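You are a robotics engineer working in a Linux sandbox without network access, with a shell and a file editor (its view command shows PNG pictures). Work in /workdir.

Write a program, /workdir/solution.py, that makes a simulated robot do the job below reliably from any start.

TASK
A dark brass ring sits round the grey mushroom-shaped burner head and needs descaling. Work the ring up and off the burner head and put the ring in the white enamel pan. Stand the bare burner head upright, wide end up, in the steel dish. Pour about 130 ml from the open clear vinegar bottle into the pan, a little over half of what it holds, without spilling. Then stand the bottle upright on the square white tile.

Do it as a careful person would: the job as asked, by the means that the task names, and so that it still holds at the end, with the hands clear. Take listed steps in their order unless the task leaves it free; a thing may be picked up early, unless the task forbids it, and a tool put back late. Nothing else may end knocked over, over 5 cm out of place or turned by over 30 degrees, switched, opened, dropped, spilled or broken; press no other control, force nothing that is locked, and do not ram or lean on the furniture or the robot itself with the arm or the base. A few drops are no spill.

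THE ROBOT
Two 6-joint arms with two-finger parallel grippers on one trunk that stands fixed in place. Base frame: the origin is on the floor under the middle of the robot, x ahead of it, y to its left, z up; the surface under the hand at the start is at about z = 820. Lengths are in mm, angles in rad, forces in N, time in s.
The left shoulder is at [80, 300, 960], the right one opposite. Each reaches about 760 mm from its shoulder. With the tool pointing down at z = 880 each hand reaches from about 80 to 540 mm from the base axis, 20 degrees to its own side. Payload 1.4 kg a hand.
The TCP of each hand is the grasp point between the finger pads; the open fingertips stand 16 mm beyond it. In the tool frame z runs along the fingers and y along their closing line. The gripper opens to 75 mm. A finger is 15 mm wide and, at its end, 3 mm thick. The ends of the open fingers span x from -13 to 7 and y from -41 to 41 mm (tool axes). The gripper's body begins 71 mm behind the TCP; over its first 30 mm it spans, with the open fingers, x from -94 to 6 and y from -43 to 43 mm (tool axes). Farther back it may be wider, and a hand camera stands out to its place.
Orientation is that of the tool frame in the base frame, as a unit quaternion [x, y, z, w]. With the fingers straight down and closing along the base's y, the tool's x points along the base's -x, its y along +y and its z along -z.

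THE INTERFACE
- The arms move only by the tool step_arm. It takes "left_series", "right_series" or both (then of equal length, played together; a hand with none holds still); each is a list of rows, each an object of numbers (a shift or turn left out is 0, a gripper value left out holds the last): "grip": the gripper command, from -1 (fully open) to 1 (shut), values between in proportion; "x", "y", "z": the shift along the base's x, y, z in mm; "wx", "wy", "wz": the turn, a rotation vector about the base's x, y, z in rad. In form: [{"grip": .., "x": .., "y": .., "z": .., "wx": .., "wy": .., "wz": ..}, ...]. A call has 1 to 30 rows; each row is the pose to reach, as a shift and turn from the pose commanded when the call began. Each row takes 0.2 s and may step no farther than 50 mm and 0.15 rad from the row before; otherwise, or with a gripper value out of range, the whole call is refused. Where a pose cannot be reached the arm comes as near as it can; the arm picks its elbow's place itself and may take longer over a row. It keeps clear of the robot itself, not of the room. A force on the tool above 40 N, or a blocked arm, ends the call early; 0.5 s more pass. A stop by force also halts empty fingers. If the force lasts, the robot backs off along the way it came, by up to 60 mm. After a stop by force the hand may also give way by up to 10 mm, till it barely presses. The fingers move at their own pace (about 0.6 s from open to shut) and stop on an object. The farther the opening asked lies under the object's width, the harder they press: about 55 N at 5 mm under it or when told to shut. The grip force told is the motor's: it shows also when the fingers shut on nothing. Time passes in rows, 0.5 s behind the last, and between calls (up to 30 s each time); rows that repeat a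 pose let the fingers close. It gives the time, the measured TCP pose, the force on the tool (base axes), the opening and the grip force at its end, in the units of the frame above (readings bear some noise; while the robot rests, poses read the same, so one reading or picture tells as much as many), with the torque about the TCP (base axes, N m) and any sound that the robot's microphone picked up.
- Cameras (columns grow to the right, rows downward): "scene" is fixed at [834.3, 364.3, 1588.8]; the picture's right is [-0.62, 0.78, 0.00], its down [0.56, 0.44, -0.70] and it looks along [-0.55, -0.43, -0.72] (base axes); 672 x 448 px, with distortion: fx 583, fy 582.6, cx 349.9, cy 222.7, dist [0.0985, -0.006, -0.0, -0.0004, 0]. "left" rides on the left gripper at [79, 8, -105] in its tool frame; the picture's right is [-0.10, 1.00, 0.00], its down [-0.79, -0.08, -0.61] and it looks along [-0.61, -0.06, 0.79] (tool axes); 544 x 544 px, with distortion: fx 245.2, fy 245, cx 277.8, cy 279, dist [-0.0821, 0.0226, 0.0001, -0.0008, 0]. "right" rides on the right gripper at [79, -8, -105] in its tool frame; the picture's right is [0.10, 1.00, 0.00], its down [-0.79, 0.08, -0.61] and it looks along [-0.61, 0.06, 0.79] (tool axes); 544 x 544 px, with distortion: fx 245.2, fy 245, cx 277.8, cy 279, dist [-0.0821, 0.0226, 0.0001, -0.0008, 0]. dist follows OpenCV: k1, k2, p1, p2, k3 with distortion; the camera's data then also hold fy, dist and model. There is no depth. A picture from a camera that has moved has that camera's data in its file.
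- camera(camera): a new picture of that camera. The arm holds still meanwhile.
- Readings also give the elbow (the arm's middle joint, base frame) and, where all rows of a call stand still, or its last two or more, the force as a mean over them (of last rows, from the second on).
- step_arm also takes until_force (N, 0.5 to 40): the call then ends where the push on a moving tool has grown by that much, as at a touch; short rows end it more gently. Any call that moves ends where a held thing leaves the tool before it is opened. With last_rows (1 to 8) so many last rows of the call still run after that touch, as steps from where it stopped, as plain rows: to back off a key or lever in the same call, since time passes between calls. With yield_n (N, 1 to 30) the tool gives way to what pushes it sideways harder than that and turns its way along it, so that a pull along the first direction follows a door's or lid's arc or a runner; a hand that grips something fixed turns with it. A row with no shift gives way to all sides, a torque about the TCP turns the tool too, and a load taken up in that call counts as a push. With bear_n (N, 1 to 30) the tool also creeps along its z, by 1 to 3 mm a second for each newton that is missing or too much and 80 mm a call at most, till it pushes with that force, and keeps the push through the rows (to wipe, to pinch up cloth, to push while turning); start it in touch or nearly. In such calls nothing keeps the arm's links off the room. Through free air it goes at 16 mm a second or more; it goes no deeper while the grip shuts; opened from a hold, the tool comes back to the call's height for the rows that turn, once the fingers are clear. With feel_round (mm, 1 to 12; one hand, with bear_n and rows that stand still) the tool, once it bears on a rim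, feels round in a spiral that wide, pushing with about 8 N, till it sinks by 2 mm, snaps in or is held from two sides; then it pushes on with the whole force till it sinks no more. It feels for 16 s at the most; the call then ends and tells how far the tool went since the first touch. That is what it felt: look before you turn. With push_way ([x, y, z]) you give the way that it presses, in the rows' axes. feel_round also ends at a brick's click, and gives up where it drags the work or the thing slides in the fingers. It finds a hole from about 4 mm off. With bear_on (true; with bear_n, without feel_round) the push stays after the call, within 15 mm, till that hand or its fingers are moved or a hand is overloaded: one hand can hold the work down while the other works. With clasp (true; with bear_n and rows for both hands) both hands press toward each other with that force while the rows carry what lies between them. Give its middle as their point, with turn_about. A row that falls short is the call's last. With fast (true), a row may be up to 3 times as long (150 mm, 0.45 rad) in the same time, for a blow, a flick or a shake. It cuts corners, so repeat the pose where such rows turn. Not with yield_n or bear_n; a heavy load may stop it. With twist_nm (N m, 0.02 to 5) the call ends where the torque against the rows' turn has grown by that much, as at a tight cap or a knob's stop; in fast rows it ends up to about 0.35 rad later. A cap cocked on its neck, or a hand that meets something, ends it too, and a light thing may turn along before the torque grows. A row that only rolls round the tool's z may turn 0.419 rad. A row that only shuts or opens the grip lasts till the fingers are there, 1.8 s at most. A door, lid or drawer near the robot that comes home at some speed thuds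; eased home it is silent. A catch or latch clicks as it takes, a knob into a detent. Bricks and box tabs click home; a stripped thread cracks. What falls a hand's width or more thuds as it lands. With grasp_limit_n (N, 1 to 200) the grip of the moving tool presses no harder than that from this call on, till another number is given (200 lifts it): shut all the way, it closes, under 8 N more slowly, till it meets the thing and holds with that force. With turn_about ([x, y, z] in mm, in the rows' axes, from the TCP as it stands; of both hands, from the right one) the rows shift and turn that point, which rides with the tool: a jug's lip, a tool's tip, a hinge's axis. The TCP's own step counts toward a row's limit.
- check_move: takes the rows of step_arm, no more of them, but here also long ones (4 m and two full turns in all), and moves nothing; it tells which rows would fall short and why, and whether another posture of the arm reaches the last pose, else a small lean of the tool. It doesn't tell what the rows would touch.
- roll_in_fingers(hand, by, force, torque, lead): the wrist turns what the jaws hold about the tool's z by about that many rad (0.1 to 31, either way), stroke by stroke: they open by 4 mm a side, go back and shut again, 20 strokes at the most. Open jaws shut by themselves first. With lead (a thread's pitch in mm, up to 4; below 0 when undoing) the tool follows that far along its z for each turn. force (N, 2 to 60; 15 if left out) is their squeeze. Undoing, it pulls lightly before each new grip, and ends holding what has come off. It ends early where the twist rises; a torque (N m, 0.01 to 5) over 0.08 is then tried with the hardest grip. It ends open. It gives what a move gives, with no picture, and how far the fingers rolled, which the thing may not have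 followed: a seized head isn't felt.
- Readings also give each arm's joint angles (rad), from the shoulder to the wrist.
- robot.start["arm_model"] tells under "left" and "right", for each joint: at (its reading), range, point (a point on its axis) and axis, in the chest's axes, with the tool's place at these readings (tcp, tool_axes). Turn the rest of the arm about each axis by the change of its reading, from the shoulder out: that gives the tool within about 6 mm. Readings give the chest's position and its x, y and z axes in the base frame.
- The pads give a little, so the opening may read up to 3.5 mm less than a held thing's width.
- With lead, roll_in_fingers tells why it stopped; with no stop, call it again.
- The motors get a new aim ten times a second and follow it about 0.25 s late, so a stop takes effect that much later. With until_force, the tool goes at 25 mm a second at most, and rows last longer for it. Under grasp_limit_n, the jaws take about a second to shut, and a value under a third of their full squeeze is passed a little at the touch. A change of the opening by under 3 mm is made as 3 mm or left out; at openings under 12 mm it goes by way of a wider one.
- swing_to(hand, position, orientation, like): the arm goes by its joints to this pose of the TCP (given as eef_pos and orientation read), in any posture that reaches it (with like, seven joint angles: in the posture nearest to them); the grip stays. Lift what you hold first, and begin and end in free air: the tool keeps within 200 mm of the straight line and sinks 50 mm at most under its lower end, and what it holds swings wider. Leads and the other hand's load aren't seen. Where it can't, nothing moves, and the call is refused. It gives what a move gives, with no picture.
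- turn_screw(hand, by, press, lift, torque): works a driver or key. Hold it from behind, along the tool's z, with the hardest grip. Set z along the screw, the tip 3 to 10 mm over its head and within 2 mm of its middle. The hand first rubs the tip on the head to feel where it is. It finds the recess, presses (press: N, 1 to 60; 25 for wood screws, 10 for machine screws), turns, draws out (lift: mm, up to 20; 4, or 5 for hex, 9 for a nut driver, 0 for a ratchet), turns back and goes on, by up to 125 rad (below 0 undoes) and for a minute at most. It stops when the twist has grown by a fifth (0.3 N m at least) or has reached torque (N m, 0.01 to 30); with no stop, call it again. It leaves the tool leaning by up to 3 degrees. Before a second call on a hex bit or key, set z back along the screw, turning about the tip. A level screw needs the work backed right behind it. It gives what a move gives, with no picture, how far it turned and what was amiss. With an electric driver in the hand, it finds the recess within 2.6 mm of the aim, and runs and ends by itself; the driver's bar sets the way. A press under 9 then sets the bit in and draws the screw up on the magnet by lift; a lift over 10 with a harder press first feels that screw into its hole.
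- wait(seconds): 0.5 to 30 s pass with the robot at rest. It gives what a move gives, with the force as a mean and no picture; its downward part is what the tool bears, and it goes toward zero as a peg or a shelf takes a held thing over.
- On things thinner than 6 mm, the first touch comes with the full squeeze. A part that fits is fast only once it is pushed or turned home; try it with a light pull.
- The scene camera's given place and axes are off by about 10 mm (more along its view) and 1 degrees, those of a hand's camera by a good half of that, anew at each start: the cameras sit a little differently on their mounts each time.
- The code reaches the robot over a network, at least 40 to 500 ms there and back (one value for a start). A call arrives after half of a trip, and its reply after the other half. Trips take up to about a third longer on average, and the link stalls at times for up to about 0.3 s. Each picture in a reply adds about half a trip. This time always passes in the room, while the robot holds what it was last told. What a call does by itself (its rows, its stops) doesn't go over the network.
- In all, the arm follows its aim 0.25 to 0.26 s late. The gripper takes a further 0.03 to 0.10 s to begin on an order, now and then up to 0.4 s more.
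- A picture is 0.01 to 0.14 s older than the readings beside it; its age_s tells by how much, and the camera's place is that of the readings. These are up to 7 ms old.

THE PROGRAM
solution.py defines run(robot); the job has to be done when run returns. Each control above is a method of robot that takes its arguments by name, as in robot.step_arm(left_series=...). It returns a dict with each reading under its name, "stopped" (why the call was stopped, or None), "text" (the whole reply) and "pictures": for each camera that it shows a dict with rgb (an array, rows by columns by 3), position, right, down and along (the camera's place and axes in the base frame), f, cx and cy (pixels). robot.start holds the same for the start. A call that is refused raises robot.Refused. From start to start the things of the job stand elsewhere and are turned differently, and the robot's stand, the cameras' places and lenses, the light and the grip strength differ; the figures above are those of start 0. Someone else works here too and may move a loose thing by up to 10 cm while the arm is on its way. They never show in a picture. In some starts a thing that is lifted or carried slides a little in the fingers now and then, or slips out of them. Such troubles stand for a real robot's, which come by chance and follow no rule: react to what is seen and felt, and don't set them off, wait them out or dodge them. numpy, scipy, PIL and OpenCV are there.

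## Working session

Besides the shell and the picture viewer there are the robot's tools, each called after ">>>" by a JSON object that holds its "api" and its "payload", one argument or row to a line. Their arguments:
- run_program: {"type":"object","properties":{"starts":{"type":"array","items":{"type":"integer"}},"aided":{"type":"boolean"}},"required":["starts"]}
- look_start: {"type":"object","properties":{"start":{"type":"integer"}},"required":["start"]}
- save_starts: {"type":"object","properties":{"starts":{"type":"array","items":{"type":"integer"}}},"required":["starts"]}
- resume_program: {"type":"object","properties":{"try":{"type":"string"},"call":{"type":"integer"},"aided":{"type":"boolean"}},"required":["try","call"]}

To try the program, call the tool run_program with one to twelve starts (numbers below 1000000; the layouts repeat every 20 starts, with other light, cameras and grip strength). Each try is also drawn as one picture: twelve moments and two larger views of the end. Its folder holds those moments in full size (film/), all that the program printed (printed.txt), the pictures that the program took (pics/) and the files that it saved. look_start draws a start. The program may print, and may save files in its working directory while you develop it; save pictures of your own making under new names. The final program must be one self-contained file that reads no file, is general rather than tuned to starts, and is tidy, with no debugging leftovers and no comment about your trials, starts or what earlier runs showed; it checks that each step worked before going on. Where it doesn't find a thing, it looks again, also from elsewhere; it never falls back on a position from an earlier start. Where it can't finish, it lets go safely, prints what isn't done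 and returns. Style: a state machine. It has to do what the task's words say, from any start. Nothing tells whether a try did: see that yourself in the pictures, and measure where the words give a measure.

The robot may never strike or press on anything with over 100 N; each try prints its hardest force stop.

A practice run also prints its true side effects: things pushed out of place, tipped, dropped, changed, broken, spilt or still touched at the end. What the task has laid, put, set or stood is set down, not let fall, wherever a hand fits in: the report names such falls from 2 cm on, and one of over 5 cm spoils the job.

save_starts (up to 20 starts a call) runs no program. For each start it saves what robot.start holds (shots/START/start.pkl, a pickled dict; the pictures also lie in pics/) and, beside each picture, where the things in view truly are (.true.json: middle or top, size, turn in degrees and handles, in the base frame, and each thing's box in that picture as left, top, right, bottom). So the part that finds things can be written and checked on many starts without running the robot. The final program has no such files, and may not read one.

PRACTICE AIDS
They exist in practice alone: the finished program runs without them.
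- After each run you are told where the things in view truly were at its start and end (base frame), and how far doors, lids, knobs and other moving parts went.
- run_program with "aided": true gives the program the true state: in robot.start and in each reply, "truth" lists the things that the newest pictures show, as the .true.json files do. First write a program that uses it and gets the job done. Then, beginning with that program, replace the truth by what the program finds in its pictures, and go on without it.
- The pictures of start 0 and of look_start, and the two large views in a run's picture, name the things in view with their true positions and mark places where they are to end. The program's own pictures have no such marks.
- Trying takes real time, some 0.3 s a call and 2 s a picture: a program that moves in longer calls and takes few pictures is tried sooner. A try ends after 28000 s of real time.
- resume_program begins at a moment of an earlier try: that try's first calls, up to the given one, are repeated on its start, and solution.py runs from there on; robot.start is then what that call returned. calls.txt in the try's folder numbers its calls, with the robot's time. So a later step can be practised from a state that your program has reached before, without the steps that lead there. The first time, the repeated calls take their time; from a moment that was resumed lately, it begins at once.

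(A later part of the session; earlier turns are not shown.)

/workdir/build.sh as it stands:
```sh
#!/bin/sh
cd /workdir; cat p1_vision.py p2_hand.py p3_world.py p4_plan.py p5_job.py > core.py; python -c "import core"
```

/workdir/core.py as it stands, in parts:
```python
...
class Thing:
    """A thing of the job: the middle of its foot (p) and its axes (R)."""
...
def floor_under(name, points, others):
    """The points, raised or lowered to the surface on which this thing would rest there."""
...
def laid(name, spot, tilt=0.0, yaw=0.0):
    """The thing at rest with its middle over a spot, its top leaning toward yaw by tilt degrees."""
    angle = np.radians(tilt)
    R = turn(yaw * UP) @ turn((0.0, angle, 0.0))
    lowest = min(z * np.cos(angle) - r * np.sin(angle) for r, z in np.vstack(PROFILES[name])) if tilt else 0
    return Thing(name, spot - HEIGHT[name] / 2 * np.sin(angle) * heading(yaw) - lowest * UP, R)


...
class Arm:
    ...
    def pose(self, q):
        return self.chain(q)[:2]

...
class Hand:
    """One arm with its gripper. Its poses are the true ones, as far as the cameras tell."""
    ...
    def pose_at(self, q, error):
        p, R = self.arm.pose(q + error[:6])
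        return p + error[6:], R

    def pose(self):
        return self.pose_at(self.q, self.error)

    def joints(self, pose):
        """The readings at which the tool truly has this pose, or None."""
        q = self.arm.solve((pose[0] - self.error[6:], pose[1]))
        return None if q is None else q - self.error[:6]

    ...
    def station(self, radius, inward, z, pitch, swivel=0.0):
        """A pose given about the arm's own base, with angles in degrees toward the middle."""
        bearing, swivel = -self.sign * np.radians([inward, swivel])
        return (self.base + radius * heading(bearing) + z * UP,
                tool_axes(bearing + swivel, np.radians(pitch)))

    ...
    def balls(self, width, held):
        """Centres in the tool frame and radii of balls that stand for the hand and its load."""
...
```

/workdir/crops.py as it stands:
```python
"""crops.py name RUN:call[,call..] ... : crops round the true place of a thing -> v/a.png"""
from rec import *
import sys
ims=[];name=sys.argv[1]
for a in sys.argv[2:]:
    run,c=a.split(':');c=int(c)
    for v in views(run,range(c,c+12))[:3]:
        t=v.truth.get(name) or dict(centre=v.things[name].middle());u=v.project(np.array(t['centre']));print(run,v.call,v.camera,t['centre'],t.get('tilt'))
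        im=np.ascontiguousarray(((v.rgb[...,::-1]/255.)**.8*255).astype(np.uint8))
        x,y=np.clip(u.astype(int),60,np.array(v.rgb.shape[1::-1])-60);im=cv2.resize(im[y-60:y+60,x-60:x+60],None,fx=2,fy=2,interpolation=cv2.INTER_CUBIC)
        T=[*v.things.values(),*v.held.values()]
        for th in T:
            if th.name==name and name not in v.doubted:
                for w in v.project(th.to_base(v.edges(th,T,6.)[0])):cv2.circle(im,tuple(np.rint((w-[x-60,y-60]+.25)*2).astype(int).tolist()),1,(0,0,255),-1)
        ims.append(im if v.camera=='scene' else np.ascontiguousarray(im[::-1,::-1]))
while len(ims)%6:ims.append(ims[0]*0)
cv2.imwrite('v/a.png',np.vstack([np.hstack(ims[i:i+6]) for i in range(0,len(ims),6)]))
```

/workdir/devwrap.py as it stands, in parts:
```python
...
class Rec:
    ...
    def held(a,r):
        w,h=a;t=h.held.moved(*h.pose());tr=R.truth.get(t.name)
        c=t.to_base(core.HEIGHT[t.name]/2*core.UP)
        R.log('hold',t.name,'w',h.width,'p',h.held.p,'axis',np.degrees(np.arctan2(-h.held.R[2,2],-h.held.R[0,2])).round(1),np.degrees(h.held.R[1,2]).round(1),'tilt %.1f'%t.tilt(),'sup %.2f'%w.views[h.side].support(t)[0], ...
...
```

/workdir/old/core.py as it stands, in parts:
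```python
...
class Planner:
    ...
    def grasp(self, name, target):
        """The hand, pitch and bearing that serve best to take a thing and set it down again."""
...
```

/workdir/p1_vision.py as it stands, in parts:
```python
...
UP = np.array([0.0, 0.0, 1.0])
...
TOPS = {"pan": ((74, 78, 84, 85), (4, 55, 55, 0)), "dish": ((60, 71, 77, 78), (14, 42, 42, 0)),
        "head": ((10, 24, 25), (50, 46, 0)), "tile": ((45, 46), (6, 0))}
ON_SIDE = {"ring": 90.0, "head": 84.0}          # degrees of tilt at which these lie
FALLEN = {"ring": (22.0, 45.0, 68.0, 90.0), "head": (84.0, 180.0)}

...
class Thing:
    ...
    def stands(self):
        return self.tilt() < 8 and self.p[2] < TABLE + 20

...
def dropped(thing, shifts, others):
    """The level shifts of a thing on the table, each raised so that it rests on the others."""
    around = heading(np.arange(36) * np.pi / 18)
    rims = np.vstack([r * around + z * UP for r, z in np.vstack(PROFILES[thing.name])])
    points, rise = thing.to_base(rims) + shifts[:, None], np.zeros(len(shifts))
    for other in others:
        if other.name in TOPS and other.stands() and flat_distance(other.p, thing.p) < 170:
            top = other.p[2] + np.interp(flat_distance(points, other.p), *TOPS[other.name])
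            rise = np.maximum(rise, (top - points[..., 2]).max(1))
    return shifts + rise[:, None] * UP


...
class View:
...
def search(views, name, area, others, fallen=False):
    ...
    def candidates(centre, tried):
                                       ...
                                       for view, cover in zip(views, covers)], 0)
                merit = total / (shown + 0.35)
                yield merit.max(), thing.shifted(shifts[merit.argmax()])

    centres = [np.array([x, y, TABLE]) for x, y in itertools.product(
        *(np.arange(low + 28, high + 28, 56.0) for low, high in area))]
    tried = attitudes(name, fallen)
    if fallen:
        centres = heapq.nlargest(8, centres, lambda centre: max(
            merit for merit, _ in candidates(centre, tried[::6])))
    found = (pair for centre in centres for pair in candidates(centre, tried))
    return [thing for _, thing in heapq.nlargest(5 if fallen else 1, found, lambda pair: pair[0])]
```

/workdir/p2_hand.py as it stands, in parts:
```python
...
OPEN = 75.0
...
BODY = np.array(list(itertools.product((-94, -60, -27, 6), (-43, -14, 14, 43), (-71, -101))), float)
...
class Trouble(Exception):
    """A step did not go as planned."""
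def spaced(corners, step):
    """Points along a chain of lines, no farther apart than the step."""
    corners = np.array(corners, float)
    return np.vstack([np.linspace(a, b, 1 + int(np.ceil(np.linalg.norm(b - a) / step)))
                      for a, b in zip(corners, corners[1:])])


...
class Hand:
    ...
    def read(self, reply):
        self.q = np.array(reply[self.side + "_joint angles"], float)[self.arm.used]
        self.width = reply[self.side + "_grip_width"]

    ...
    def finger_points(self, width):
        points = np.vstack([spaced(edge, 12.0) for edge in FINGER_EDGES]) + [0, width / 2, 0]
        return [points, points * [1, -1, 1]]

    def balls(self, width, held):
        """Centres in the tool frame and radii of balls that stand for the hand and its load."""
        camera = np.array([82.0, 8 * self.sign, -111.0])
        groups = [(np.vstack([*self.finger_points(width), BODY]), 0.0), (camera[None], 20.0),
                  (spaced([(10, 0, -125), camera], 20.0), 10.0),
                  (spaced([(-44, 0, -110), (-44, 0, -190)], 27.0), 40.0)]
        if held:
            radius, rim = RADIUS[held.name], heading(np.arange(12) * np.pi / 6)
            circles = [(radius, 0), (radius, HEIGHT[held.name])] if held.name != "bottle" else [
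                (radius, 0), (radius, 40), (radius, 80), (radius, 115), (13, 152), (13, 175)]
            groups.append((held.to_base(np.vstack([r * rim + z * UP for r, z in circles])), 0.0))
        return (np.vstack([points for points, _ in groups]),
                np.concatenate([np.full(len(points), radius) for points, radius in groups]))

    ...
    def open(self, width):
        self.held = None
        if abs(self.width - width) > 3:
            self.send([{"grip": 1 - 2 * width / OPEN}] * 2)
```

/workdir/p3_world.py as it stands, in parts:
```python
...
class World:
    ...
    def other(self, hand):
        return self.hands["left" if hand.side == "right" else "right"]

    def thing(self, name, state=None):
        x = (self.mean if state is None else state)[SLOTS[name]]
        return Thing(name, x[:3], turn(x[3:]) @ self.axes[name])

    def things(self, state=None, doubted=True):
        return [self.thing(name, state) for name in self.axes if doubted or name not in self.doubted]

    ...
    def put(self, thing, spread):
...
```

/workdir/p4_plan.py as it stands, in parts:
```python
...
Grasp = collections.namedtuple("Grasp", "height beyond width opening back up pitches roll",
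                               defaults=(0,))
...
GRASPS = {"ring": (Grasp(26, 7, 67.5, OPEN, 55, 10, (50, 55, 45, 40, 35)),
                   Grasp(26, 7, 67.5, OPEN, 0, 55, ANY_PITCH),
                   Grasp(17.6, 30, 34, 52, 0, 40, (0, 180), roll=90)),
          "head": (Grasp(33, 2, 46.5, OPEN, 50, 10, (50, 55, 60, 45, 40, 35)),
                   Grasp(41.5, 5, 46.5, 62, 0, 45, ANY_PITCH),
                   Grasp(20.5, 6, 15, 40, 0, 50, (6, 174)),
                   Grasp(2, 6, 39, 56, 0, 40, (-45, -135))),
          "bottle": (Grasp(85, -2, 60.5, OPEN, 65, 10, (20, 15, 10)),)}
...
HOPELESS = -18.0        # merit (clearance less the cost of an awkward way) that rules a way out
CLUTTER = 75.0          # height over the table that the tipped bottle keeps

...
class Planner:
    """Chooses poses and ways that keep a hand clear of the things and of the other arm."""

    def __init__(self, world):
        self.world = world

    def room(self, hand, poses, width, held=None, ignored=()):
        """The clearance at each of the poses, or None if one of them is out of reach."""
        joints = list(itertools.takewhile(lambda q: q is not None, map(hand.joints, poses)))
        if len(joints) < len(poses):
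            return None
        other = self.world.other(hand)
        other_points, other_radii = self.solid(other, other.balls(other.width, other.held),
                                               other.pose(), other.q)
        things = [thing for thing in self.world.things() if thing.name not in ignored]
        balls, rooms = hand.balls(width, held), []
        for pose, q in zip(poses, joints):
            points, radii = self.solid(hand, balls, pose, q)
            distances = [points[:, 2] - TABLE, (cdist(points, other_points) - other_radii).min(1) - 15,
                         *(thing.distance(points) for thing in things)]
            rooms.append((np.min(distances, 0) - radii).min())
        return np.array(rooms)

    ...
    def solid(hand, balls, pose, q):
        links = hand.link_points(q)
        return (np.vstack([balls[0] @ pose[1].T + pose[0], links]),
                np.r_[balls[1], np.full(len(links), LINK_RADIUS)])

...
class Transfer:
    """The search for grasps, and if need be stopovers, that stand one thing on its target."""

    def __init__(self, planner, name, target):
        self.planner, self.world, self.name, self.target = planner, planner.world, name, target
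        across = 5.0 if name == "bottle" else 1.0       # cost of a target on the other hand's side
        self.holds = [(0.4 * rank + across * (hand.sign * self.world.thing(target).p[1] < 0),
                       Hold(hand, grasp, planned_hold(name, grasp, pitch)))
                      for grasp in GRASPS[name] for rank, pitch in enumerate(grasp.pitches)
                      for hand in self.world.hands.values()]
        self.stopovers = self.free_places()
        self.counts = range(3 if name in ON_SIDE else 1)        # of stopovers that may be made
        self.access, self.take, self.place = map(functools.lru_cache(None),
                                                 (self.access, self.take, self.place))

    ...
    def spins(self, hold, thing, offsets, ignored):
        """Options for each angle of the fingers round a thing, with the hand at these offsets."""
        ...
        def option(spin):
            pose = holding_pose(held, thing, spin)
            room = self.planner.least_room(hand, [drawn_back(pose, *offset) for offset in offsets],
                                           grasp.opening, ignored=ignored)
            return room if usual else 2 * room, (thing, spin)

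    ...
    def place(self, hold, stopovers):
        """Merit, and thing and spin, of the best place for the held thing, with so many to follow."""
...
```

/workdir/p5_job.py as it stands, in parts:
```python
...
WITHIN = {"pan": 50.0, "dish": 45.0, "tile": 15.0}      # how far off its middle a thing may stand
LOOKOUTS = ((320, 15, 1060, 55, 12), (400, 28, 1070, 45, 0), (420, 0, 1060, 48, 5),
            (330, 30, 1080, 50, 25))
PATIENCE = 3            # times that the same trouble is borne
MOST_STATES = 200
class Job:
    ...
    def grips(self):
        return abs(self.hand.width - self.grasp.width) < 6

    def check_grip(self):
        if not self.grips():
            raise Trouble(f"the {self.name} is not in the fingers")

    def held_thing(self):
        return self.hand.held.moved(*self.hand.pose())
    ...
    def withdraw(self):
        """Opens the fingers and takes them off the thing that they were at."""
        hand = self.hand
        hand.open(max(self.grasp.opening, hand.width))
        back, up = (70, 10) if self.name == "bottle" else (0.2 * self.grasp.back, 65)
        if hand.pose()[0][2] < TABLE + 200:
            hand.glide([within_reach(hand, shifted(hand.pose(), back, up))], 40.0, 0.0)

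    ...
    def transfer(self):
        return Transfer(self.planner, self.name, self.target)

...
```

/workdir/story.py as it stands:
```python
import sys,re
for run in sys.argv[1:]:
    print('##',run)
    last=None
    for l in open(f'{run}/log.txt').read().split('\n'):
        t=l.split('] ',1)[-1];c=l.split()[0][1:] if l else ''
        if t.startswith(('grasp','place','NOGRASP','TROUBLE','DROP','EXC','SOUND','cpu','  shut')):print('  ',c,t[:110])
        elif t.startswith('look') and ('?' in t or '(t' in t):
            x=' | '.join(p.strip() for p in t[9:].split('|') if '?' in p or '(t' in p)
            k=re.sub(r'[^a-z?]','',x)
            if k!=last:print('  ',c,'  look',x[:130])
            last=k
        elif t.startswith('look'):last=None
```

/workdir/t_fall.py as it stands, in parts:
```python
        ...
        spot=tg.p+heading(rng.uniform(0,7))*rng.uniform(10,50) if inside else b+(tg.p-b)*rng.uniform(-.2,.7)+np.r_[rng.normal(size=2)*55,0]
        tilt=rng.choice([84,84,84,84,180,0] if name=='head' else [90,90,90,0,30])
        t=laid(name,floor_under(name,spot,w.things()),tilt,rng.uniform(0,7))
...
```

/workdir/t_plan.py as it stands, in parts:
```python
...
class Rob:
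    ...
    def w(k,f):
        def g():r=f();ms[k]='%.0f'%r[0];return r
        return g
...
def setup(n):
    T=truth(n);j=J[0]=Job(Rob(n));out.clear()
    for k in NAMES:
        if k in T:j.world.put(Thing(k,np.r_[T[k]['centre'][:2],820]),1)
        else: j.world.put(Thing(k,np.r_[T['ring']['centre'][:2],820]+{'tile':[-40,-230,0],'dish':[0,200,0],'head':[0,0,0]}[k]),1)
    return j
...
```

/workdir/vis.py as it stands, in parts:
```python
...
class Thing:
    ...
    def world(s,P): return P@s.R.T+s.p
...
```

```bash
cd /workdir; python story.py runs/015_start0 runs/015_start11 runs/015_start7 runs/015_start15 runs/015_start2 | cut -c1-150
```

```text
## runs/015_start0
   6 grasp ring [498.5  -2.5 837.5] t0 left g0 p50 sw20
   18   shut 66.2
   19 TROUBLE stopped in row 10 (left hand): the held thing left the tool; the commanded pose is now the measured on
   25   look ring -0-3(t10/0 z+3) 77:8/83:4/76:9
   25 grasp ring [500.7  -3.7 840. ] t10 left g1 p45 sw54
   37   shut 66.5
   41 place (array([628.1,   5.3, 841.5]), 0)
   41 DROP ring 5 16 roll 0.0
   42 TROUBLE (harness) the held thing left the tool
   48   look ring -1-3(t2/6 z-1) 87:10/80:3/87:9
   48 grasp ring [534.8  -1.2 889.9] t2 left g1 p45 sw-20
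   63   shut 68.2
   67 place (array([628. ,   5.2, 841.5]), 0)
   85 grasp head [499.8  -3.9 845. ] t0 left g0 p45 sw20
   97   shut 46.2
   101 place (array([463.9, 198. , 859. ]), 0)
   101 DROP head 5 14 roll 1.5
   102 TROUBLE (harness) the held thing left the tool
   108   look head -1-4(t82/84 z-1) 47:10/45:9/49:6
   108 grasp head [516.4 102.8 842.2] t82 left g2 p6 sw62
   127   shut 39.8
   127 TROUBLE the head is not in the fingers
   128 TROUBLE stopped in row 4 (left hand): the held thing left the tool; the commanded pose is now the measured one
   134   look head? -60-52(t83/84 z-1) -4:10/-14:9/-1:6
   139   look head -1-4(t82/84 z-2) 63:5/37:10/59:7
   139 NOGRASP
   139 TROUBLE no hand can bring the head to the dish
   144 NOGRASP
   144 TROUBLE no hand can bring the head to the dish
   147 NOGRASP
   147 TROUBLE no hand can bring the head to the dish
   150 NOGRASP
   150 TROUBLE no hand can bring the head to the dish
   150 cpu 63
## runs/015_start11
   6 grasp ring [451.1  -1.3 837.5] t0 right g0 p50 sw-10
   17   shut 68.2
   21 place (array([581.6,  12. , 841.5]), 0)
   21 DROP ring 5 12 roll 0.0
   22 TROUBLE (harness) the held thing left the tool
   28   look ring +1+2(t36/34 z+0) 87:10/88:9/84:9
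   28 grasp ring [499.3   2.3 890.1] t36 left g1 p45 sw-57
   41   shut 69.0
   45 place (array([581.7,  12.5, 841.5]), 0)
   61 grasp head [453.    1.5 845. ] t0 left g0 p50 sw30
   76   shut 46.0
   80 place (array([452. , 207.6, 859. ]), 0)
   80 DROP head 11 14 roll -1.3
   81 TROUBLE (harness) the held thing left the tool
   87   look head? +20+32(t0/36 z-7) -7:8/4:7/0:8
   102 TROUBLE the head is not to be seen
   122 TROUBLE the head is not to be seen
   142 TROUBLE the head is not to be seen
   162 TROUBLE the head is not to be seen
   162 cpu 230
## runs/015_start7
   11 grasp ring [447.7 -41.8 837.5] t0 right g0 p50 sw-10
   23   shut 65.7
   27 place (array([577.2, -29.3, 841.5]), 0)
   27 DROP ring 6 12 roll 0.0
   28 TROUBLE (harness) the held thing left the tool
   34   look ring -3+14(t0/180 z+0) -/90:7/91:10
   34 grasp ring [610.3 -17.5 841.5] t0 right g0 p40 sw10
   51   shut 68.2
   55 place (array([578.1, -28.1, 841.5]), 0)
   68   look ring -3+11(t0/180 z+0) -/86:5/91:6
   72 grasp head [449.3 -40.5 845. ] t0 right g0 p50 sw-10
   89   shut 46.6
   93 place (array([385.4,  92.3, 859. ]), 0)
   93 DROP head 5 13 roll 1.4
   94 TROUBLE (harness) the held thing left the tool
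   100   look ring -4+13(t0/180 z+0) -/90:6/90:6 | head -2+4(t84/84 z-2) -/64:8/48:6
   100 grasp head [349.6  79.  854.9] t84 left g2 p174 sw217
   112   shut 38.0
   112 TROUBLE the head is not in the fingers
   117   look ring -3+13(t0/180 z+0) -/92:6/42:6 | head? -19-129(t84/119 z-193) -/3:6/6:8
   132 TROUBLE the head is not to be seen
   152 TROUBLE the head is not to be seen
   172 TROUBLE the head is not to be seen
   192 TROUBLE the head is not to be seen
   192 cpu 227
## runs/015_start15
   6 grasp ring [ 504.4 -100.   837.5] t0 right g0 p55 sw-0
   17   shut 67.3
   21 place (array([639.3, -86.3, 841.5]), 0)
   21 DROP ring 7 12 roll 0.0
   22 TROUBLE (harness) the held thing left the tool
   28   look ring +10+4(t4/180 z-2) 78:7/90:5/91:8
   28 grasp ring [667.8 -78.6 839.2] t4 right g0 p50 sw2
   45   shut 66.9
   49 place (array([641. , -85.8, 841.5]), 0)
   62   look ring +11+4(t0/180 z+0) 85:10/87:4/89:7
   66 grasp head [511.2 -97.2 845. ] t0 right g0 p50 sw0
   79   shut 46.2
   83 place (array([448.7,  98.3, 859. ]), 0)
   83 DROP head 4 14 roll 1.5
   84 TROUBLE (harness) the held thing left the tool
   90   look ring +11+4(t0/180 z+0) 84:10/91:6/87:6 | head +9+2(t84/84 z+0) 72:8/52:4/59:8
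   90 grasp head [490.1  15.8 843.1] t84 left g3 p-45 sw51
   108   shut 42.5
   112   look dish? +21+11(t0/11 z-24) 36:7/19:5/-5:6 | ring +12+3(t0/180 z+0) 84:10/89:6/-
   126   look ring +11+3(t0/180 z+0) 84:10/91:6/91:6
   126 TROUBLE the head is not in the fingers
   132   look ring +11+4(t0/180 z+0) 84:10/88:6/90:6 | head +986-787(t0/84 z+822) -/56:4/50:4
   132 grasp head [ 611. -222.  845.] t0 right g0 p35 sw-20
   136   look ring +11+3(t0/180 z+0) 84:10/90:6/44:3 | head? +986-787(t0/84 z+822) -/45:4/15:4
   155 TROUBLE the head is not to be seen
   175   look ring +11+4(t0/180 z+0) 84:10/93:5/90:7 | head +986-786(t0/84 z+822) -/47:4/48:4
   175 grasp head [ 610.8 -221.1  845. ] t0 right g0 p35 sw-20
   184   look ring +11+4(t0/180 z+0) 84:10/90:6/- | head? +986-786(t0/84 z+822) -/-/17:5
   203 TROUBLE the head is not to be seen
   213   look ring +11+4(t0/180 z+0) 83:10/92:5/90:7 | head +986-784(t0/84 z+822) -/51:4/44:4
   213 grasp head [ 610.7 -219.2  845. ] t0 right g0 p35 sw-20
   222   look ring +11+4(t0/180 z+0) 84:10/91:6/- | head? +986-784(t0/84 z+822) -/-/15:5
   231   look ring +11+4(t0/180 z+0) 83:10/92:5/90:7 | head +985-783(t0/84 z+822) 35:1/48:4/45:4
   231 grasp head [ 610.2 -218.4  845. ] t0 right g0 p35 sw-20
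   240   look ring +11+4(t0/180 z+0) 84:10/89:6/- | head? +986-783(t0/84 z+822) -/-/17:5
   259   look ring +11+4(t0/180 z+0) 84:10/92:5/89:7 | head +986-786(t0/84 z+822) -/50:4/48:4
   259 grasp head [ 610.7 -220.8  845. ] t0 right g0 p35 sw-20
   268   look ring +11+4(t0/180 z+0) 84:10/90:6/- | head? +986-785(t0/84 z+822) -/-/15:4
   277   look ring +11+4(t0/180 z+0) 83:10/92:5/90:7 | head +986-784(t0/84 z+822) -/48:4/44:4
   277 grasp head [ 611.1 -219.4  845. ] t0 right g0 p35 sw-20
   286   look ring +11+4(t0/180 z+0) 84:10/90:6/- | head? +986-784(t0/84 z+822) -/-/19:5
   305   look ring +11+4(t0/180 z+0) 84:10/92:5/90:6 | head +986-786(t0/84 z+822) -/48:4/47:4
   305 grasp head [ 610.7 -220.7  845. ] t0 right g0 p35 sw-20
   314   look ring +11+4(t0/180 z+0) 84:10/90:6/- | head? +986-785(t0/84 z+822) -/-/15:5
   323   look ring +11+4(t0/180 z+0) 83:10/92:6/90:7 | head +986-784(t0/84 z+822) -/54:4/42:4
   323 grasp head [ 610.7 -219.   845. ] t0 right g0 p35 sw-20
   332   look ring +11+4(t0/180 z+0) 84:10/91:6/- | head? +986-784(t0/84 z+822) -/-/17:5
   336   look ring +11+4(t0/180 z+0) 84:10/90:6/87:6 | head +986-786(t0/84 z+822) -/52:4/52:4
   336 grasp head [ 610.8 -221.1  845. ] t0 right g0 p35 sw-20
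   340   look ring +11+4(t0/180 z+0) 84:10/91:6/61:4 | head? +986-786(t0/84 z+822) -/52:4/15:4
   359 TROUBLE the head is not to be seen
   359 cpu 561
## runs/015_start2
   6 grasp ring [503.7   2.8 837.5] t0 left g0 p50 sw20
   18   shut 66.5
   22 place (array([635. ,  12.1, 841.5]), 0)
   22 DROP ring 5 12 roll 0.0
   23 TROUBLE (harness) the held thing left the tool
   29   look ring +4+2(t90/90 z-1) 92:10/88:5/91:5
   29 NOGRASP
   29 grasp head [506.6   1.3 845. ] t0 left g0 p50 sw20
   46   shut 46.1
   50 place (array([510.9, 202.7, 859. ]), 0)
   50 DROP head 7 14 roll 1.2
   51 TROUBLE (harness) the held thing left the tool
   57   look ring +4+3(t90/90 z-1) 92:10/88:5/91:5 | head +4+3(t175/180 z-1) 67:4/59:9/48:8
   57 grasp head [531.3  31.3 844. ] t175 right g3 p-45 sw-63
   73   shut 38.9
   77   look ring +6+1(t90/90 z-0) 92:10/-/92:8
   77 place (array([ 476.5, -153.7,  842.7]), 84)
   92   look ring +4+1(t90/90 z-0) 93:10/92:5/- | head +4+1(t83/84 z-1) 46:5/-/69:7
   96 grasp head [ 481.1 -152.7  842.1] t83 right g1 p45 sw81
   109   shut 47.0
   113   look ring +3+1(t90/90 z-0) 92:10/90:5/89:5
   113 place (array([502.5, 194.1, 859. ]), 0)
   133 cpu 38
```

```bash
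cd /workdir; python crops.py head 015_start11:85 015_start15:102 015_start15:110 015_start0:137
```

```text
015_start11 85 scene [434.0, 156.0, 866.0] 36
015_start11 86 right [434.0, 156.0, 866.0] 36
015_start11 87 left [434.0, 156.0, 866.0] 36
015_start15 110 scene [472.0, 14.0, 873.0] 89
015_start15 111 right [472.0, 14.0, 873.0] 89
015_start15 112 left [472.0, 14.0, 873.0] 89
015_start15 110 scene [472.0, 14.0, 873.0] 89
015_start15 111 right [472.0, 14.0, 873.0] 89
015_start15 112 left [472.0, 14.0, 873.0] 89
015_start0 137 scene [576.0, 155.0, 843.0] 84
015_start0 138 right [576.0, 155.0, 843.0] 84
015_start0 139 left [576.0, 155.0, 843.0] 84
```

View /workdir/v/a.png

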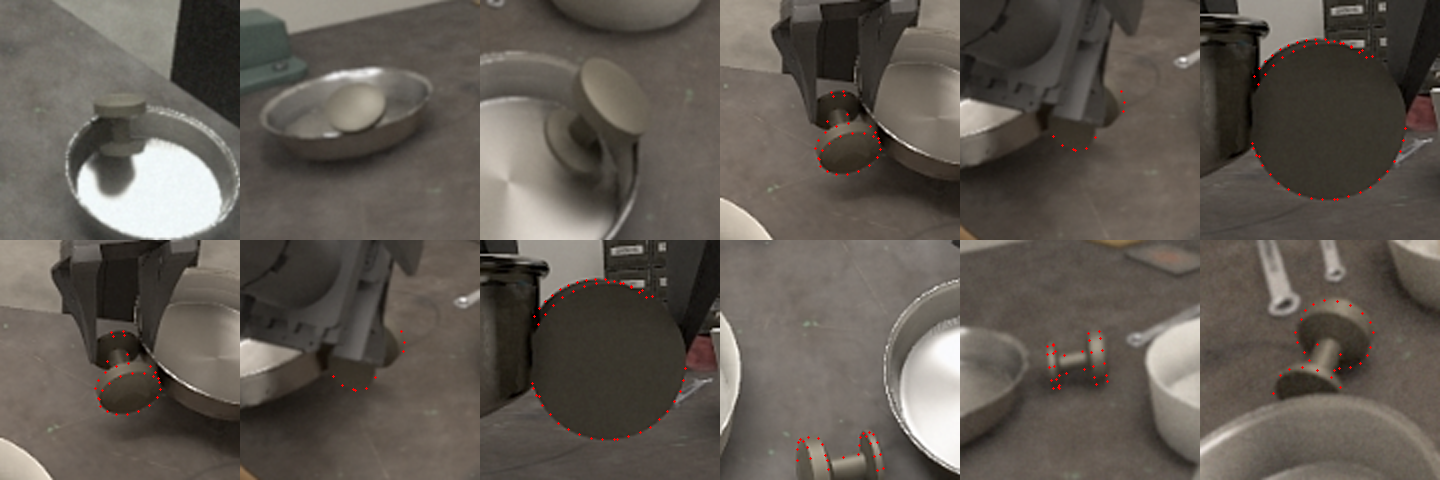

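```bash
cd /workdir; python - <<'E'
s=open('p1_vision.py').read()
s=s.replace('"head": (84.0, 180.0)}','"head": (20.0, 38.0, 60.0, 84.0, 110.0, 145.0, 180.0)}')
s=s.replace('''        "head": ((10, 24, 25), (50, 46, 0)), "tile": ((45, 46), (6, 0))}''','''        "head": ((10, 24, 25), (50, 46, 0)), "ring": ((29, 30, 36, 37), (0, 35, 35, 0)),
        "bottle": ((30, 31), (175, 0)), "tile": ((45, 46), (6, 0))}''')
s=s.replace('''each raised so that it rests on the others."""''','''raised so that it rests on the low things."""''')
s=s.replace("if other.name in TOPS and other.stands()","if other.stands()")
s=s.replace("    return shifts + rise[:, None] * UP\n","    return (shifts + rise[:, None] * UP)[rise < 60]\n")
s=s.replace('''        centres = heapq.nlargest(8, centres, lambda centre: max(
            merit for merit, _ in candidates(centre, tried[::6])))''','''        centres = heapq.nlargest(8, centres, lambda centre: max(
            (merit for merit, _ in candidates(centre, tried[::6])), default=0.0))''')
open('p1_vision.py','w').write(s)

s=open('p2_hand.py').read()
s=s.replace("spaced(edge, 12.0)","spaced(edge, 6.0)")
s=s.replace('''        groups = [(np.vstack([*self.finger_points(width), BODY]), 0.0), (camera[None], 20.0),''','''        between_tips = spaced([(0, -width / 2, 16), (0, width / 2, 16)], 6.0)
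        groups = [(np.vstack([*self.finger_points(width), between_tips, BODY]), 0.0),
                  (camera[None], 20.0),''')
open('p2_hand.py','w').write(s)

s=open('p4_plan.py').read()
s=s.replace('''                   Grasp(20.5, 6, 15, 40, 0, 50, (6, 174)),
                   Grasp(2, 6, 39, 56, 0, 40, (-45, -135))),''','''                   Grasp(2, 6, 39, 54, 0, 40, (-45, -135, -20, -160, 0, 180))),''')
s=s.replace("return room if usual else 2 * room, (thing, spin)","return room if usual else 5 * (room - 6), (thing, spin)")
open('p4_plan.py','w').write(s)

s=open('p5_job.py').read()
s=s.replace('''        hand.open(max(self.grasp.opening, hand.width))
''','''        hand.open(min(max(self.grasp.opening, hand.width + 12), OPEN))
''')
s=s.replace('''        if not self.grips():
            self.world.doubted.add(self.name)
        self.check_grip()
''','''        if not self.grips() or hand.width > self.grasp.width + 2.7:
            self.world.doubted.add(self.name)
            raise Trouble(f"the fingers did not shut on the {self.name} alone")
''')
open('p5_job.py','w').write(s)
s=open('t_fall.py').read()
s=s.replace("tilt=rng.choice([84,84,84,84,180,0] if","tilt=rng.choice([84,84,84,84,180,0,36] if")
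open('t_fall.py','w').write(s)
E
./build.sh; tail -8 t_plan.py; (python t_plan.py > v/f1.txt 2>&1 & python t_fall.py 3 head 36 > v/f2.txt 2>&1; wait); cut -c1-200 v/f1.txt v/f2.txt
```

```text
    for k in NAMES:
        if k in T:j.world.put(Thing(k,np.r_[T[k]['centre'][:2],820]),1)
        else: j.world.put(Thing(k,np.r_[T['ring']['centre'][:2],820]+{'tile':[-40,-230,0],'dish':[0,200,0],'head':[0,0,0]}[k]),1)
    return j
if __name__=='__main__':
  for n in range(20):
    j=setup(n);t0=time.time();j.run()
    print(n,*out,'%.1fs'%(time.time()-t0))
0 | r l g0 p50 (sw20) m12 -> goal m14 | h l g0 p50 (sw20) m15 -> goal m18 | b r g0 p20 (sw0) m18 W1 -> goal m18 1.8s
1 | r l g0 p50 (sw20) m12 -> goal m14 | h l g0 p50 (sw20) m15 -> goal m18 | b r g0 p20 (sw0) m18 W1 -> goal m18 1.7s
2 | r l g0 p50 (sw20) m12 -> goal m14 | h l g0 p50 (sw20) m15 -> goal m18 | b r g0 p20 (sw-0) m18 W1 -> goal m18 1.7s
3 | r r g0 p35 (sw0) m2 -> goal m4 | h r g0 p50 (sw-10) m16 -> goal m18 | b r g0 p20 (sw-0) m18 W1 -> goal m18 1.5s
4 | r l g0 p35 (sw0) m3 -> goal m4 | h l g0 p50 (sw20) m16 -> goal m18 | b r g0 p20 (sw0) m18 W1 -> goal m18 1.5s
5 | r l g0 p35 (sw0) m3 -> goal m4 | h l g0 p50 (sw20) m16 -> goal m18 | b r g0 p20 (sw0) m18 W1 -> goal m18 1.5s
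6 | r l g0 p50 (sw10) m13 -> goal m14 | h l g0 p50 (sw20) m16 -> goal m18 | b r g0 p20 (sw-0) m17 W1 -> goal m17 1.8s
7 | r r g0 p50 (sw-10) m13 -> goal m14 | h r g0 p50 (sw-10) m16 -> goal m18 | b r g0 p20 (sw0) m16 W1 -> goal m16 1.8s
8 | r r g0 p40 (sw-0) m6 -> goal m7 | h l g0 p45 (sw20) m15 -> goal m18 | b r g0 p20 (sw0) m18 W1 -> goal m18 1.4s
9 | r r g0 p45 (sw10) m10 -> goal m11 | h r g0 p55 (sw-0) m12 -> goal m17 | b r g0 p20 (sw-0) m18 W1 -> goal m18 1.5s
10 | r l g0 p50 (sw20) m12 -> goal m14 | h l g0 p50 (sw20) m15 -> goal m18 | b r g0 p20 (sw-0) m16 W1 -> goal m16 1.8s
11 | r r g0 p50 (sw-10) m12 -> goal m14 | h l g0 p50 (sw30) m15 -> goal m18 | b r g0 p20 (sw-0) m15 W1 -> goal m15 1.9s
12 | r r g0 p50 (sw-10) m12 -> goal m14 | h l g0 p50 (sw30) m15 -> goal m18 | b r g0 p20 (sw0) m15 W1 -> goal m15 2.0s
13 | r r g0 p40 (sw0) m6 -> goal m7 | h r g0 p40 (sw0) m15 -> goal m18 | b r g0 p20 (sw0) m18 W1 -> goal m18 1.4s
14 | r r g0 p50 (sw0) m14 -> goal m14 | h r g0 p50 (sw-10) m16 -> goal m18 | b r g0 p20 (sw0) m18 W1 -> goal m18 1.6s
15 | r r g0 p55 (sw0) m14 -> goal m14 | h r g0 p45 (sw0) m16 -> goal m18 | b r g0 p20 (sw0) m18 W1 -> goal m18 1.5s
16 | r l g0 p50 (sw20) m12 -> goal m14 | h l g0 p50 (sw20) m15 -> goal m18 | b r g0 p20 (sw0) m17 W1 -> goal m17 1.8s
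17 | r r g0 p50 (sw0) m14 -> goal m14 | h r g0 p45 (sw-10) m15 -> goal m18 | b r g0 p20 (sw0) m18 W1 -> goal m18 1.7s
18 | r r g0 p45 (sw0) m10 -> goal m11 | h r g0 p50 (sw0) m17 -> goal m18 | b r g0 p20 (sw-0) m18 W1 -> goal m18 1.2s
19 | r r g0 p50 (sw-10) m13 -> goal m14 | h r g0 p50 (sw-10) m16 -> goal m17 | b r g0 p20 (sw0) m15 W1 -> goal m15 1.9s
16 in [468. 167.] t84 y38 NOGRASP -18,-18,-18,-18 <approach: no hand can bring the head to the dish> NOGRASP -18,-18,-18,-18 <approach: no hand can bring the head to the dish> NOGRASP -18,-18,-18,-18 
6 in [506. 208.] t180 y-64 | h l g2 p-45 (sw60) m-18,-18,-18,-10 -> 407,-32 t84 m-18,-18,9 | h r g1 p35 (sw77) m-18,8 -> goal m16 14s
11 out [437.  64.] t36 y1 | h l g1 p45 (sw13) m-18,18 -> goal m18 0s
5 out [523.   4.] t180 y-171 | h l g2 p-45 (sw60) m-18,-18,2 -> 455,85 t84 m-18,-5,-0 | h l g1 p135 (sw-80) m-18,-4,10 -> 466,107 t0 m-18,15 | h l g0 p50 (sw-10) m15 -> goal m18 17s
11 out [505. -85.] t180 y14 | h l g2 p-45 (sw60) m-18,-18,9 -> 351,-3 t84 m-18,-18,5 | h l g1 p6 (sw-61) m-18,-18,10 -> 389,100 t84 m-18,13 | h l g1 p45 (sw91) m-18,14 -> goal m18 19s
13 in [538. 134.] t84 y-70 | h l g2 p-45 (sw-49) m-18,-18,2 -> 471,-140 t84 m-18,-18,8 | h l g2 p-45 (sw5) m-18,-18,6 -> 467,-17 t84 m-18,-18,-15 | h l g2 p-45 (sw58) m-18,-18,1 -> 482,-133 t84 m-18,-
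14 in [484. 120.] t84 y-31 | h l g2 p-45 (sw-8) m-18,-18,8 -> 429,-60 t84 m-18,-18,8 | h r g1 p125 (sw82) m-18,12 -> goal m16 12s
13 in [530. 152.] t84 y-80 | h l g2 p-45 (sw-69) m-18,-18,0 -> 471,-140 t84 m-18,-18,8 | h l g2 p-45 (sw5) m-18,-18,6 -> 467,-17 t84 m-18,-18,-15 | h l g2 p-45 (sw58) m-18,-18,1 -> 482,-133 t84 m-18,-
15 out [454. -78.] t84 y-114 | h r g1 p125 (sw32) m-18,14 -> goal m16 0s
18 out [501. -63.] t36 y-110 | h l g1 p45 (sw14) m-18,17 -> goal m18 0s
19 in [453. 178.] t84 y-16 | h l g1 p6 (sw92) m-18,-18,1 -> 400,55 t84 m-18,13 | h l g1 p45 (sw91) m-18,14 -> goal m18 6s
9 out [ 570. -136.] t0 y0 | h r g0 p50 (sw-0) m17 -> goal m18 0s
1 in [544. 170.] t0 y0 | h l g1 p45 (sw30) m-0,17 -> goal m18 0s
13 out [455. -55.] t36 y-145 | h l g1 p45 (sw-42) m-18,18 -> goal m18 0s
9 out [557. -94.] t84 y-63 NOGRASP -18,-18,-18,-18 <approach: no hand can bring the head to the dish> NOGRASP -18,-18,-18,-18 <approach: no hand can bring the head to the dish> NOGRASP -18,-18,-18,-18
4 in [603. 198.] t84 y-141 | h l g1 p125 (sw52) m-18,9 -> goal m16 0s
1 out [595. 153.] t36 y-62 | h l g1 p6 (sw27) m-18,-17,5 -> 464,140 t84 m-18,10 | h l g1 p45 (sw80) m-18,11 -> goal m18 3s
2 out [597.  58.] t180 y177 NOGRASP -18,-18,-18,-18 <approach: no hand can bring the head to the dish> NOGRASP -18,-18,-18,-18 <approach: no hand can bring the head to the dish> NOGRASP -18,-18,-18,-1
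2 in [508. 189.] t84 y-154 | h l g1 p125 (sw35) m-18,15 -> goal m16 0s
3 in [493. 113.] t84 y14 | h l g2 p-20 (sw31) m-18,-18,-7,-7 -> 446,-53 t84 m-18,-16,5 | h r g1 p174 (sw-153) m-18,-18,9 -> 490,-77 t84 m-18,11 | h r g1 p45 (sw-52) m-18,12 -> goal m18 24s
3 in [505. 154.] t84 y90 | h l g1 p135 (sw-63) m-18,-2,9 -> 468,-5 t0 m-18,15 | h r g0 p50 (sw0) m17 -> goal m18 6s
6 out [520. 178.] t0 y0 | h l g1 p45 (sw70) m-1,16 -> goal m18 0s
13 out [525. -58.] t84 y-124 | h r g1 p135 (sw24) m-18,-18,15 -> 490,23 t0 m-18,16 | h l g0 p55 (sw0) m17 -> goal m17 1s
1 out [518.  79.] t84 y149 | h l g1 p125 (sw-4) m-18,15 -> goal m16 0s
6 out [492.  84.] t84 y178 | h l g1 p125 (sw22) m-18,15 -> goal m16 0s
3 out [554.  41.] t84 y-86 | h r g1 p35 (sw34) m-18,-17,-14,-14 -> goal m18 1s
9 out [474. -89.] t84 y-113 | h r g1 p125 (sw35) m-18,14 -> goal m16 0s
7 in [420.  91.] t0 y0 | h l g0 p50 (sw40) m2 -> goal m18 1s
2 out [412.  72.] t180 y31 | h l g2 p-45 (sw60) m-18,-18,7 -> 465,-130 t84 m-18,-18,7 | h r g1 p35 (sw77) m-18,8 -> goal m18 14s
5 out [552.  94.] t36 y-1 | h r g1 p20 (sw23) m-18,-18,10 -> 489,-23 t84 m-18,10 | h l g1 p125 (sw11) m-18,15 -> goal m16 3s
2 in [473. 218.] t84 y65 NOGRASP -18,-18,-18,-18 <approach: no hand can bring the head to the dish> NOGRASP -18,-18,-18,-18 <approach: no hand can bring the head to the dish> NOGRASP -18,-18,-18,-18 <
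8 out [560. -32.] t84 y174 | h l g1 p125 (sw25) m-18,15 -> goal m16 0s
11 out [443. -47.] t84 y-142 | h l g1 p45 (sw71) m-18,11 -> goal m18 0s
6 in [574. 224.] t36 y37 | h l g1 p35 (sw8) m-18,14 -> goal m18 0s
16 in [448. 221.] t84 y-165 | h l g1 p125 (sw30) m-18,-14,-14,-14 -> goal m16 7s
11 in [479. 203.] t0 y0 | h l g0 p50 (sw-0) m7 -> goal m18 0s
```

```bash
cd /workdir; python - <<'E'
s=open('p4_plan.py').read()
s=s.replace('''CLUTTER = 75.0 ''','''# Places to look from, as for Hand.station. An idle hand is parked at the first.
LOOKOUTS = ((320, 15, 1060, 55, 12), (400, 28, 1070, 45, 0), (420, 0, 1060, 48, 5),
            (330, 30, 1080, 50, 25))
CLUTTER = 75.0 ''')
s=s.replace('''    def __init__(self, world):
        self.world = world

    def room''','''    def __init__(self, world, ahead=False):
        self.world = world
        self.ahead = ahead      # whether it plans for later, when the other hand is parked

    def room''')
s=s.replace('''        other_points, other_radii = self.solid(other, other.balls(other.width, other.held),
                                               other.pose(), other.q)
''','''        other_q = other.joints(other.station(*LOOKOUTS[0])) if self.ahead else other.q
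        other_points, other_radii = self.solid(
            other, other.balls(other.width, None if self.ahead else other.held),
            other.pose_at(other_q, other.error), other_q)
''')
s=s.replace('''    def __init__(self, planner, name, target):
        self.planner, self.world, self.name, self.target = planner, planner.world, name, target
''','''    def __init__(self, world, name, target):
        self.world, self.name, self.target = world, name, target
        self.planner = Planner(world, ahead=True)
''')
open('p4_plan.py','w').write(s)
s=open('p5_job.py').read()
s=s.replace('''LOOKOUTS = ((320, 15, 1060, 55, 12), (400, 28, 1070, 45, 0), (420, 0, 1060, 48, 5),
            (330, 30, 1080, 50, 25))
''','').replace("Transfer(self.planner,","Transfer(self.world,")
open('p5_job.py','w').write(s)
E
./build.sh; cat > t_why.py <<'E'
from t_plan import *
for n,x,y,tilt,yaw in [(16,468,167,84,38),(9,557,-94,84,-63),(2,597,58,180,177),(2,473,218,84,65),(0,576,155,84,-10),(3,554,41,84,-86)]:
    j=setup(n);w=j.world;w.ring_lifted=True;w.put(Thing('ring',w.thing('pan').p+4*UP),1)
    t=laid('head',floor_under('head',np.array([x,y,0.]),w.things()),tilt,np.radians(yaw));w.put(t,1);T=Transfer(w,'head','dish');print('##',n,x,y,tilt,yaw,'dish',w.thing('dish').p[:2])
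    for c,h in T.holds:
        if h.grasp is GRASPS['head'][0]:continue
        opts=[o() for _,o in T.spins(h,t,((0,h.grasp.up),(0,h.grasp.up/2),(0,0),(0,25)),('head',))];m=max(o[0] for o in opts)
        if m>-200:print('  ',h.hand.side[0],GRASPS['head'].index(h.grasp),round(np.degrees(np.arctan2(-h.held.R[2,2],-h.held.R[0,2]))),'room %.1f'%(m/5+6),[round(T.place(h,k)[0]) for k in range(3)] if m>-30 else '',end=';')
    print()
E
python t_why.py
```

```text
## 16 468 167 84 38 dish [442. 188.]
   l 1 35 room -1.2 ;   l 1 20 room 0.5 [-18, 10, 10];   l 1 6 room 0.9 [-18, 10, 10];   l 2 -45 room 1.7 [-18, 5, 8];   r 2 -45 room -0.6 ;   l 2 -135 room -0.5 ;   l 2 -20 room 2.1 [-18, 3, 5];   l 2 -160 room -0.1 ;   l 2 0 room 1.6 [-18, 5, 8];   l 2 180 room -0.2 ;
## 9 557 -94 84 -63 dish [492.  24.]
   r 1 135 room -19.3 ;   r 1 35 room -18.4 ;   r 1 145 room -5.9 ;   r 1 20 room -0.4 ;   r 1 160 room -1.0 ;   r 1 6 room -0.9 ;   r 1 174 room 0.9 [-18, 13, 14];   l 2 -45 room -2.7 ;   r 2 -45 room -6.9 ;   r 2 -135 room -24.7 ;   l 2 -20 room -2.3 ;   r 2 -20 room 0.4 [-18, -4, -3];   r 2 -160 room -1.0 ;   r 2 0 room 1.3 [-18, 1, 1];   r 2 180 room 0.2 [-18, 5, 5];
## 2 597 58 180 177 dish [505. 202.]
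   l 2 -45 room -0.8 ;   l 2 -135 room 0.2 [-18, -18, -18];   r 2 -135 room -2.5 ;   l 2 -160 room -8.5 ;   r 2 -160 room -8.5 ;
## 2 473 218 84 65 dish [505. 202.]
   l 1 45 room -0.7 ;   l 1 55 room -3.3 ;   l 1 35 room -0.8 ;   l 1 20 room -0.6 ;   l 1 160 room -0.7 ;   l 1 6 room -0.8 ;   l 1 174 room -0.8 ;   l 2 -45 room -0.6 ;   r 2 -45 room 0.1 [-18, -2, 8];   l 2 -135 room -0.8 ;   l 2 -20 room -0.5 ;   l 2 -160 room 0.2 [-18, -18, -3];   l 2 0 room -0.5 ;   l 2 180 room 0.4 [-18, 2, 4];
## 0 576 155 84 -10 dish [464. 202.]
   l 2 -45 room -3.2 ;   r 2 -45 room -17.4 ;   l 2 -20 room 3.2 [-18, -4, 4];
## 3 554 41 84 -86 dish [494. 136.]
   r 1 45 room -5.5 ;   r 1 135 room 0.4 [-18, 15, 15];   r 1 125 room -4.9 ;   r 1 35 room 3.4 [18, 15, 15];   r 1 145 room 3.0 [-18, 8, 8];   r 1 20 room 4.0 [-18, 13, 13];   r 1 160 room -1.3 ;   l 1 6 room -0.4 ;   r 1 6 room -0.4 ;   l 2 -45 room -0.7 ;   l 2 -135 room -18.4 ;   l 2 -20 room -0.0 ;   l 2 -160 room -0.8 ;   l 2 0 room -0.7 ;   l 2 180 room -0.6 ;
```

```bash
cd /workdir; sed -i 's/Grasp(41.5, 5, 46.5, 62,/Grasp(41.5, 5, 46.5, 56,/; s/Grasp(2, 6, 39, 54,/Grasp(2, 6, 39, 48,/' p4_plan.py; ./build.sh; (python t_fall.py 4 head 30 > v/f1.txt 2>&1 & python t_fall.py 3 head 30 > v/f2.txt 2>&1; wait); cat v/f1.txt v/f2.txt | sed 's/ m[-0-9,]*//g; s/<approach.*//' | cut -c1-200
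```

```text
14 out [504. -13.] t36 y151 | h l g1 p45 (sw60) -> goal 0s
12 in [511. 193.] t0 y0 | h l g0 p50 (sw0) -> goal 0s
1 out [523.  79.] t84 y18 | h l g2 p-45 (sw42) -> 450,22 t84 | h r g1 p35 (sw49) -> goal 10s
14 out [ 585. -166.] t0 y0 | h r g1 p35 (sw-40) -> goal 1s
10 in [489. 217.] t180 y17 | h l g2 p-45 (sw-60) -> 412,-121 t84 | h r g1 p45 (sw91) -> goal 7s
12 in [466. 209.] t36 y26 | h l g1 p45 (sw16) -> goal 0s
4 out [554.  52.] t36 y30 | h l g1 p45 (sw-35) -> goal 0s
1 in [576. 193.] t84 y-8 | h l g2 p-45 (sw3) -> 450,22 t84 | h r g1 p35 (sw49) -> goal 9s
7 in [384.  61.] t84 y135 | h l g1 p125 (sw-8) -> goal 0s
9 in [478.  21.] t84 y-92 | h r g1 p125 (sw53) -> goal 0s
15 out [549. -25.] t84 y59 NOGRASP -18,-18,-18,-18 
10 in [506. 160.] t180 y152 | h l g2 p-45 (sw60) -> 412,-121 t84 | h r g1 p45 (sw91) -> goal 8s
0 in [455. 222.] t0 y0 | h l g0 p50 (sw-0) -> goal 0s
10 out [559. 120.] t36 y137 NOGRASP -18,-18,-18,-18 
16 out [471.  66.] t180 y45 | h l g2 p-45 (sw60) -> 402,32 t84 | h r g1 p35 (sw77) -> goal 10s
9 out [571.  76.] t84 y-51 NOGRASP -18,-18,-18,-18 
12 in [490. 190.] t180 y97 | h l g2 p-45 (sw-70) -> 365,-65 t84 | h r g1 p45 (sw63) -> goal 10s
18 out [541. -70.] t36 y13 | h r g1 p20 (sw-10) -> 470,-207 t84 | h r g1 p45 (sw-91) -> goal 3s
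6 in [539. 211.] t0 y0 | h l g0 p50 (sw-30) -> goal 0s
0 out [463.  -1.] t84 y-168 | h l g1 p125 (sw44) -> goal 0s
5 in [554. 199.] t36 y-88 | h l g1 p45 (sw-41) -> goal 0s
3 in [504. 139.] t36 y27 | h l g1 p45 (sw20) -> goal 0s
0 out [507.   8.] t84 y15 | h r g2 p-45 (sw-19) -> 430,36 t84 | h l g1 p160 (sw-103) -> 456,78 t84 | h l g1 p125 (sw83) -> goal 23s
1 out [589. 161.] t84 y5 NOGRASP -18,-18,-18,-18 
16 out [517. -63.] t84 y56 | h r g2 p-20 (sw24) -> 404,23 t84 | h l g1 p160 (sw-103) -> 432,63 t84 | h l g1 p45 (sw80) -> goal 24s
9 in [452.  -2.] t180 y101 | h r g2 p-45 (sw60) -> 468,-154 t84 | h r g1 p174 (sw-153) -> 503,-93 t84 | h r g1 p125 (sw19) -> goal 19s
18 in [484.  98.] t36 y-77 | h l g1 p45 (sw-23) -> goal 0s
3 in [512. 128.] t0 y0 | h l g0 p50 (sw-0) -> goal 0s
18 in [509. 103.] t84 y101 | h r g2 p-45 (sw56) -> 458,-87 t84 | h l g1 p135 (sw-52) -> 487,-55 t84 | h l g1 p45 (sw52) -> goal 16s
3 out [546.  33.] t0 y0 | h l g1 p45 (sw-10) -> goal 1s
16 in [468. 167.] t84 y38 | h l g2 p-20 (sw48) -> 402,32 t84 | h r g1 p35 (sw77) -> goal 14s
6 in [506. 208.] t180 y-64 | h l g2 p-45 (sw60) -> 407,-32 t84 | h r g1 p35 (sw77) -> goal 9s
11 out [437.  64.] t36 y1 | h l g1 p45 (sw13) -> goal 0s
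5 out [523.   4.] t180 y-171 | h l g2 p-45 (sw60) -> 464,12 t84 | h r g1 p35 (sw49) -> goal 10s
11 out [505. -85.] t180 y14 | h r g2 p-45 (sw-60) -> 361,60 t84 | h l g1 p135 (sw-91) -> 375,80 t0 | h l g0 p50 (sw0) -> goal 11s
13 in [538. 134.] t84 y-70 | h l g2 p-45 (sw-49) -> 482,-133 t84 | h r g1 p35 (sw77) -> goal 8s
14 in [484. 120.] t84 y-31 | h l g2 p-45 (sw-8) -> 429,-60 t84 | h r g1 p125 (sw82) -> goal 5s
13 in [530. 152.] t84 y-80 | h l g2 p-45 (sw-69) -> 482,-133 t84 | h r g1 p35 (sw77) -> goal 8s
15 out [454. -78.] t84 y-114 | h r g1 p125 (sw32) -> goal 0s
18 out [501. -63.] t36 y-110 | h l g1 p45 (sw14) -> goal 0s
19 in [453. 178.] t84 y-16 | h l g1 p6 (sw92) -> 400,55 t84 | h l g1 p45 (sw91) -> goal 6s
9 out [ 570. -136.] t0 y0 | h r g0 p50 (sw-0) -> goal 0s
1 in [544. 170.] t0 y0 | h l g1 p45 (sw20) -> goal 0s
13 out [455. -55.] t36 y-145 | h l g1 p45 (sw-42) -> goal 0s
9 out [557. -94.] t84 y-63 NOGRASP -18,-18,-18,-18 
4 in [603. 198.] t84 y-141 | h l g1 p125 (sw52) -> goal 0s
1 out [595. 153.] t36 y-62 | h l g1 p6 (sw27) -> 464,140 t84 | h l g1 p45 (sw80) -> goal 3s
2 out [597.  58.] t180 y177 NOGRASP -18,-18,-18,-18 
2 in [508. 189.] t84 y-154 | h l g1 p125 (sw35) -> goal 0s
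3 in [493. 113.] t84 y14 | h l g2 p-0 (sw8) -> 465,20 t84 | h r g1 p35 (sw49) -> goal 11s
3 in [505. 154.] t84 y90 | h l g1 p125 (sw-65) -> goal 1s
6 out [520. 178.] t0 y0 | h l g1 p45 (sw-70) -> goal 0s
13 out [525. -58.] t84 y-124 | h r g1 p135 (sw24) -> 490,23 t0 | h l g0 p55 (sw0) -> goal 0s
1 out [518.  79.] t84 y149 | h l g1 p125 (sw-4) -> goal 0s
6 out [492.  84.] t84 y178 | h l g1 p125 (sw22) -> goal 0s
3 out [554.  41.] t84 y-86 | h r g1 p35 (sw34) -> goal 1s
9 out [474. -89.] t84 y-113 | h r g1 p125 (sw35) -> goal 0s
7 in [420.  91.] t0 y0 | h l g0 p50 (sw40) -> goal 1s
2 out [412.  72.] t180 y31 | h l g2 p-45 (sw60) -> 465,-130 t84 | h r g1 p35 (sw77) -> goal 9s
5 out [552.  94.] t36 y-1 | h r g1 p20 (sw12) -> 480,-33 t84 | h l g1 p125 (sw-15) -> goal 3s
```

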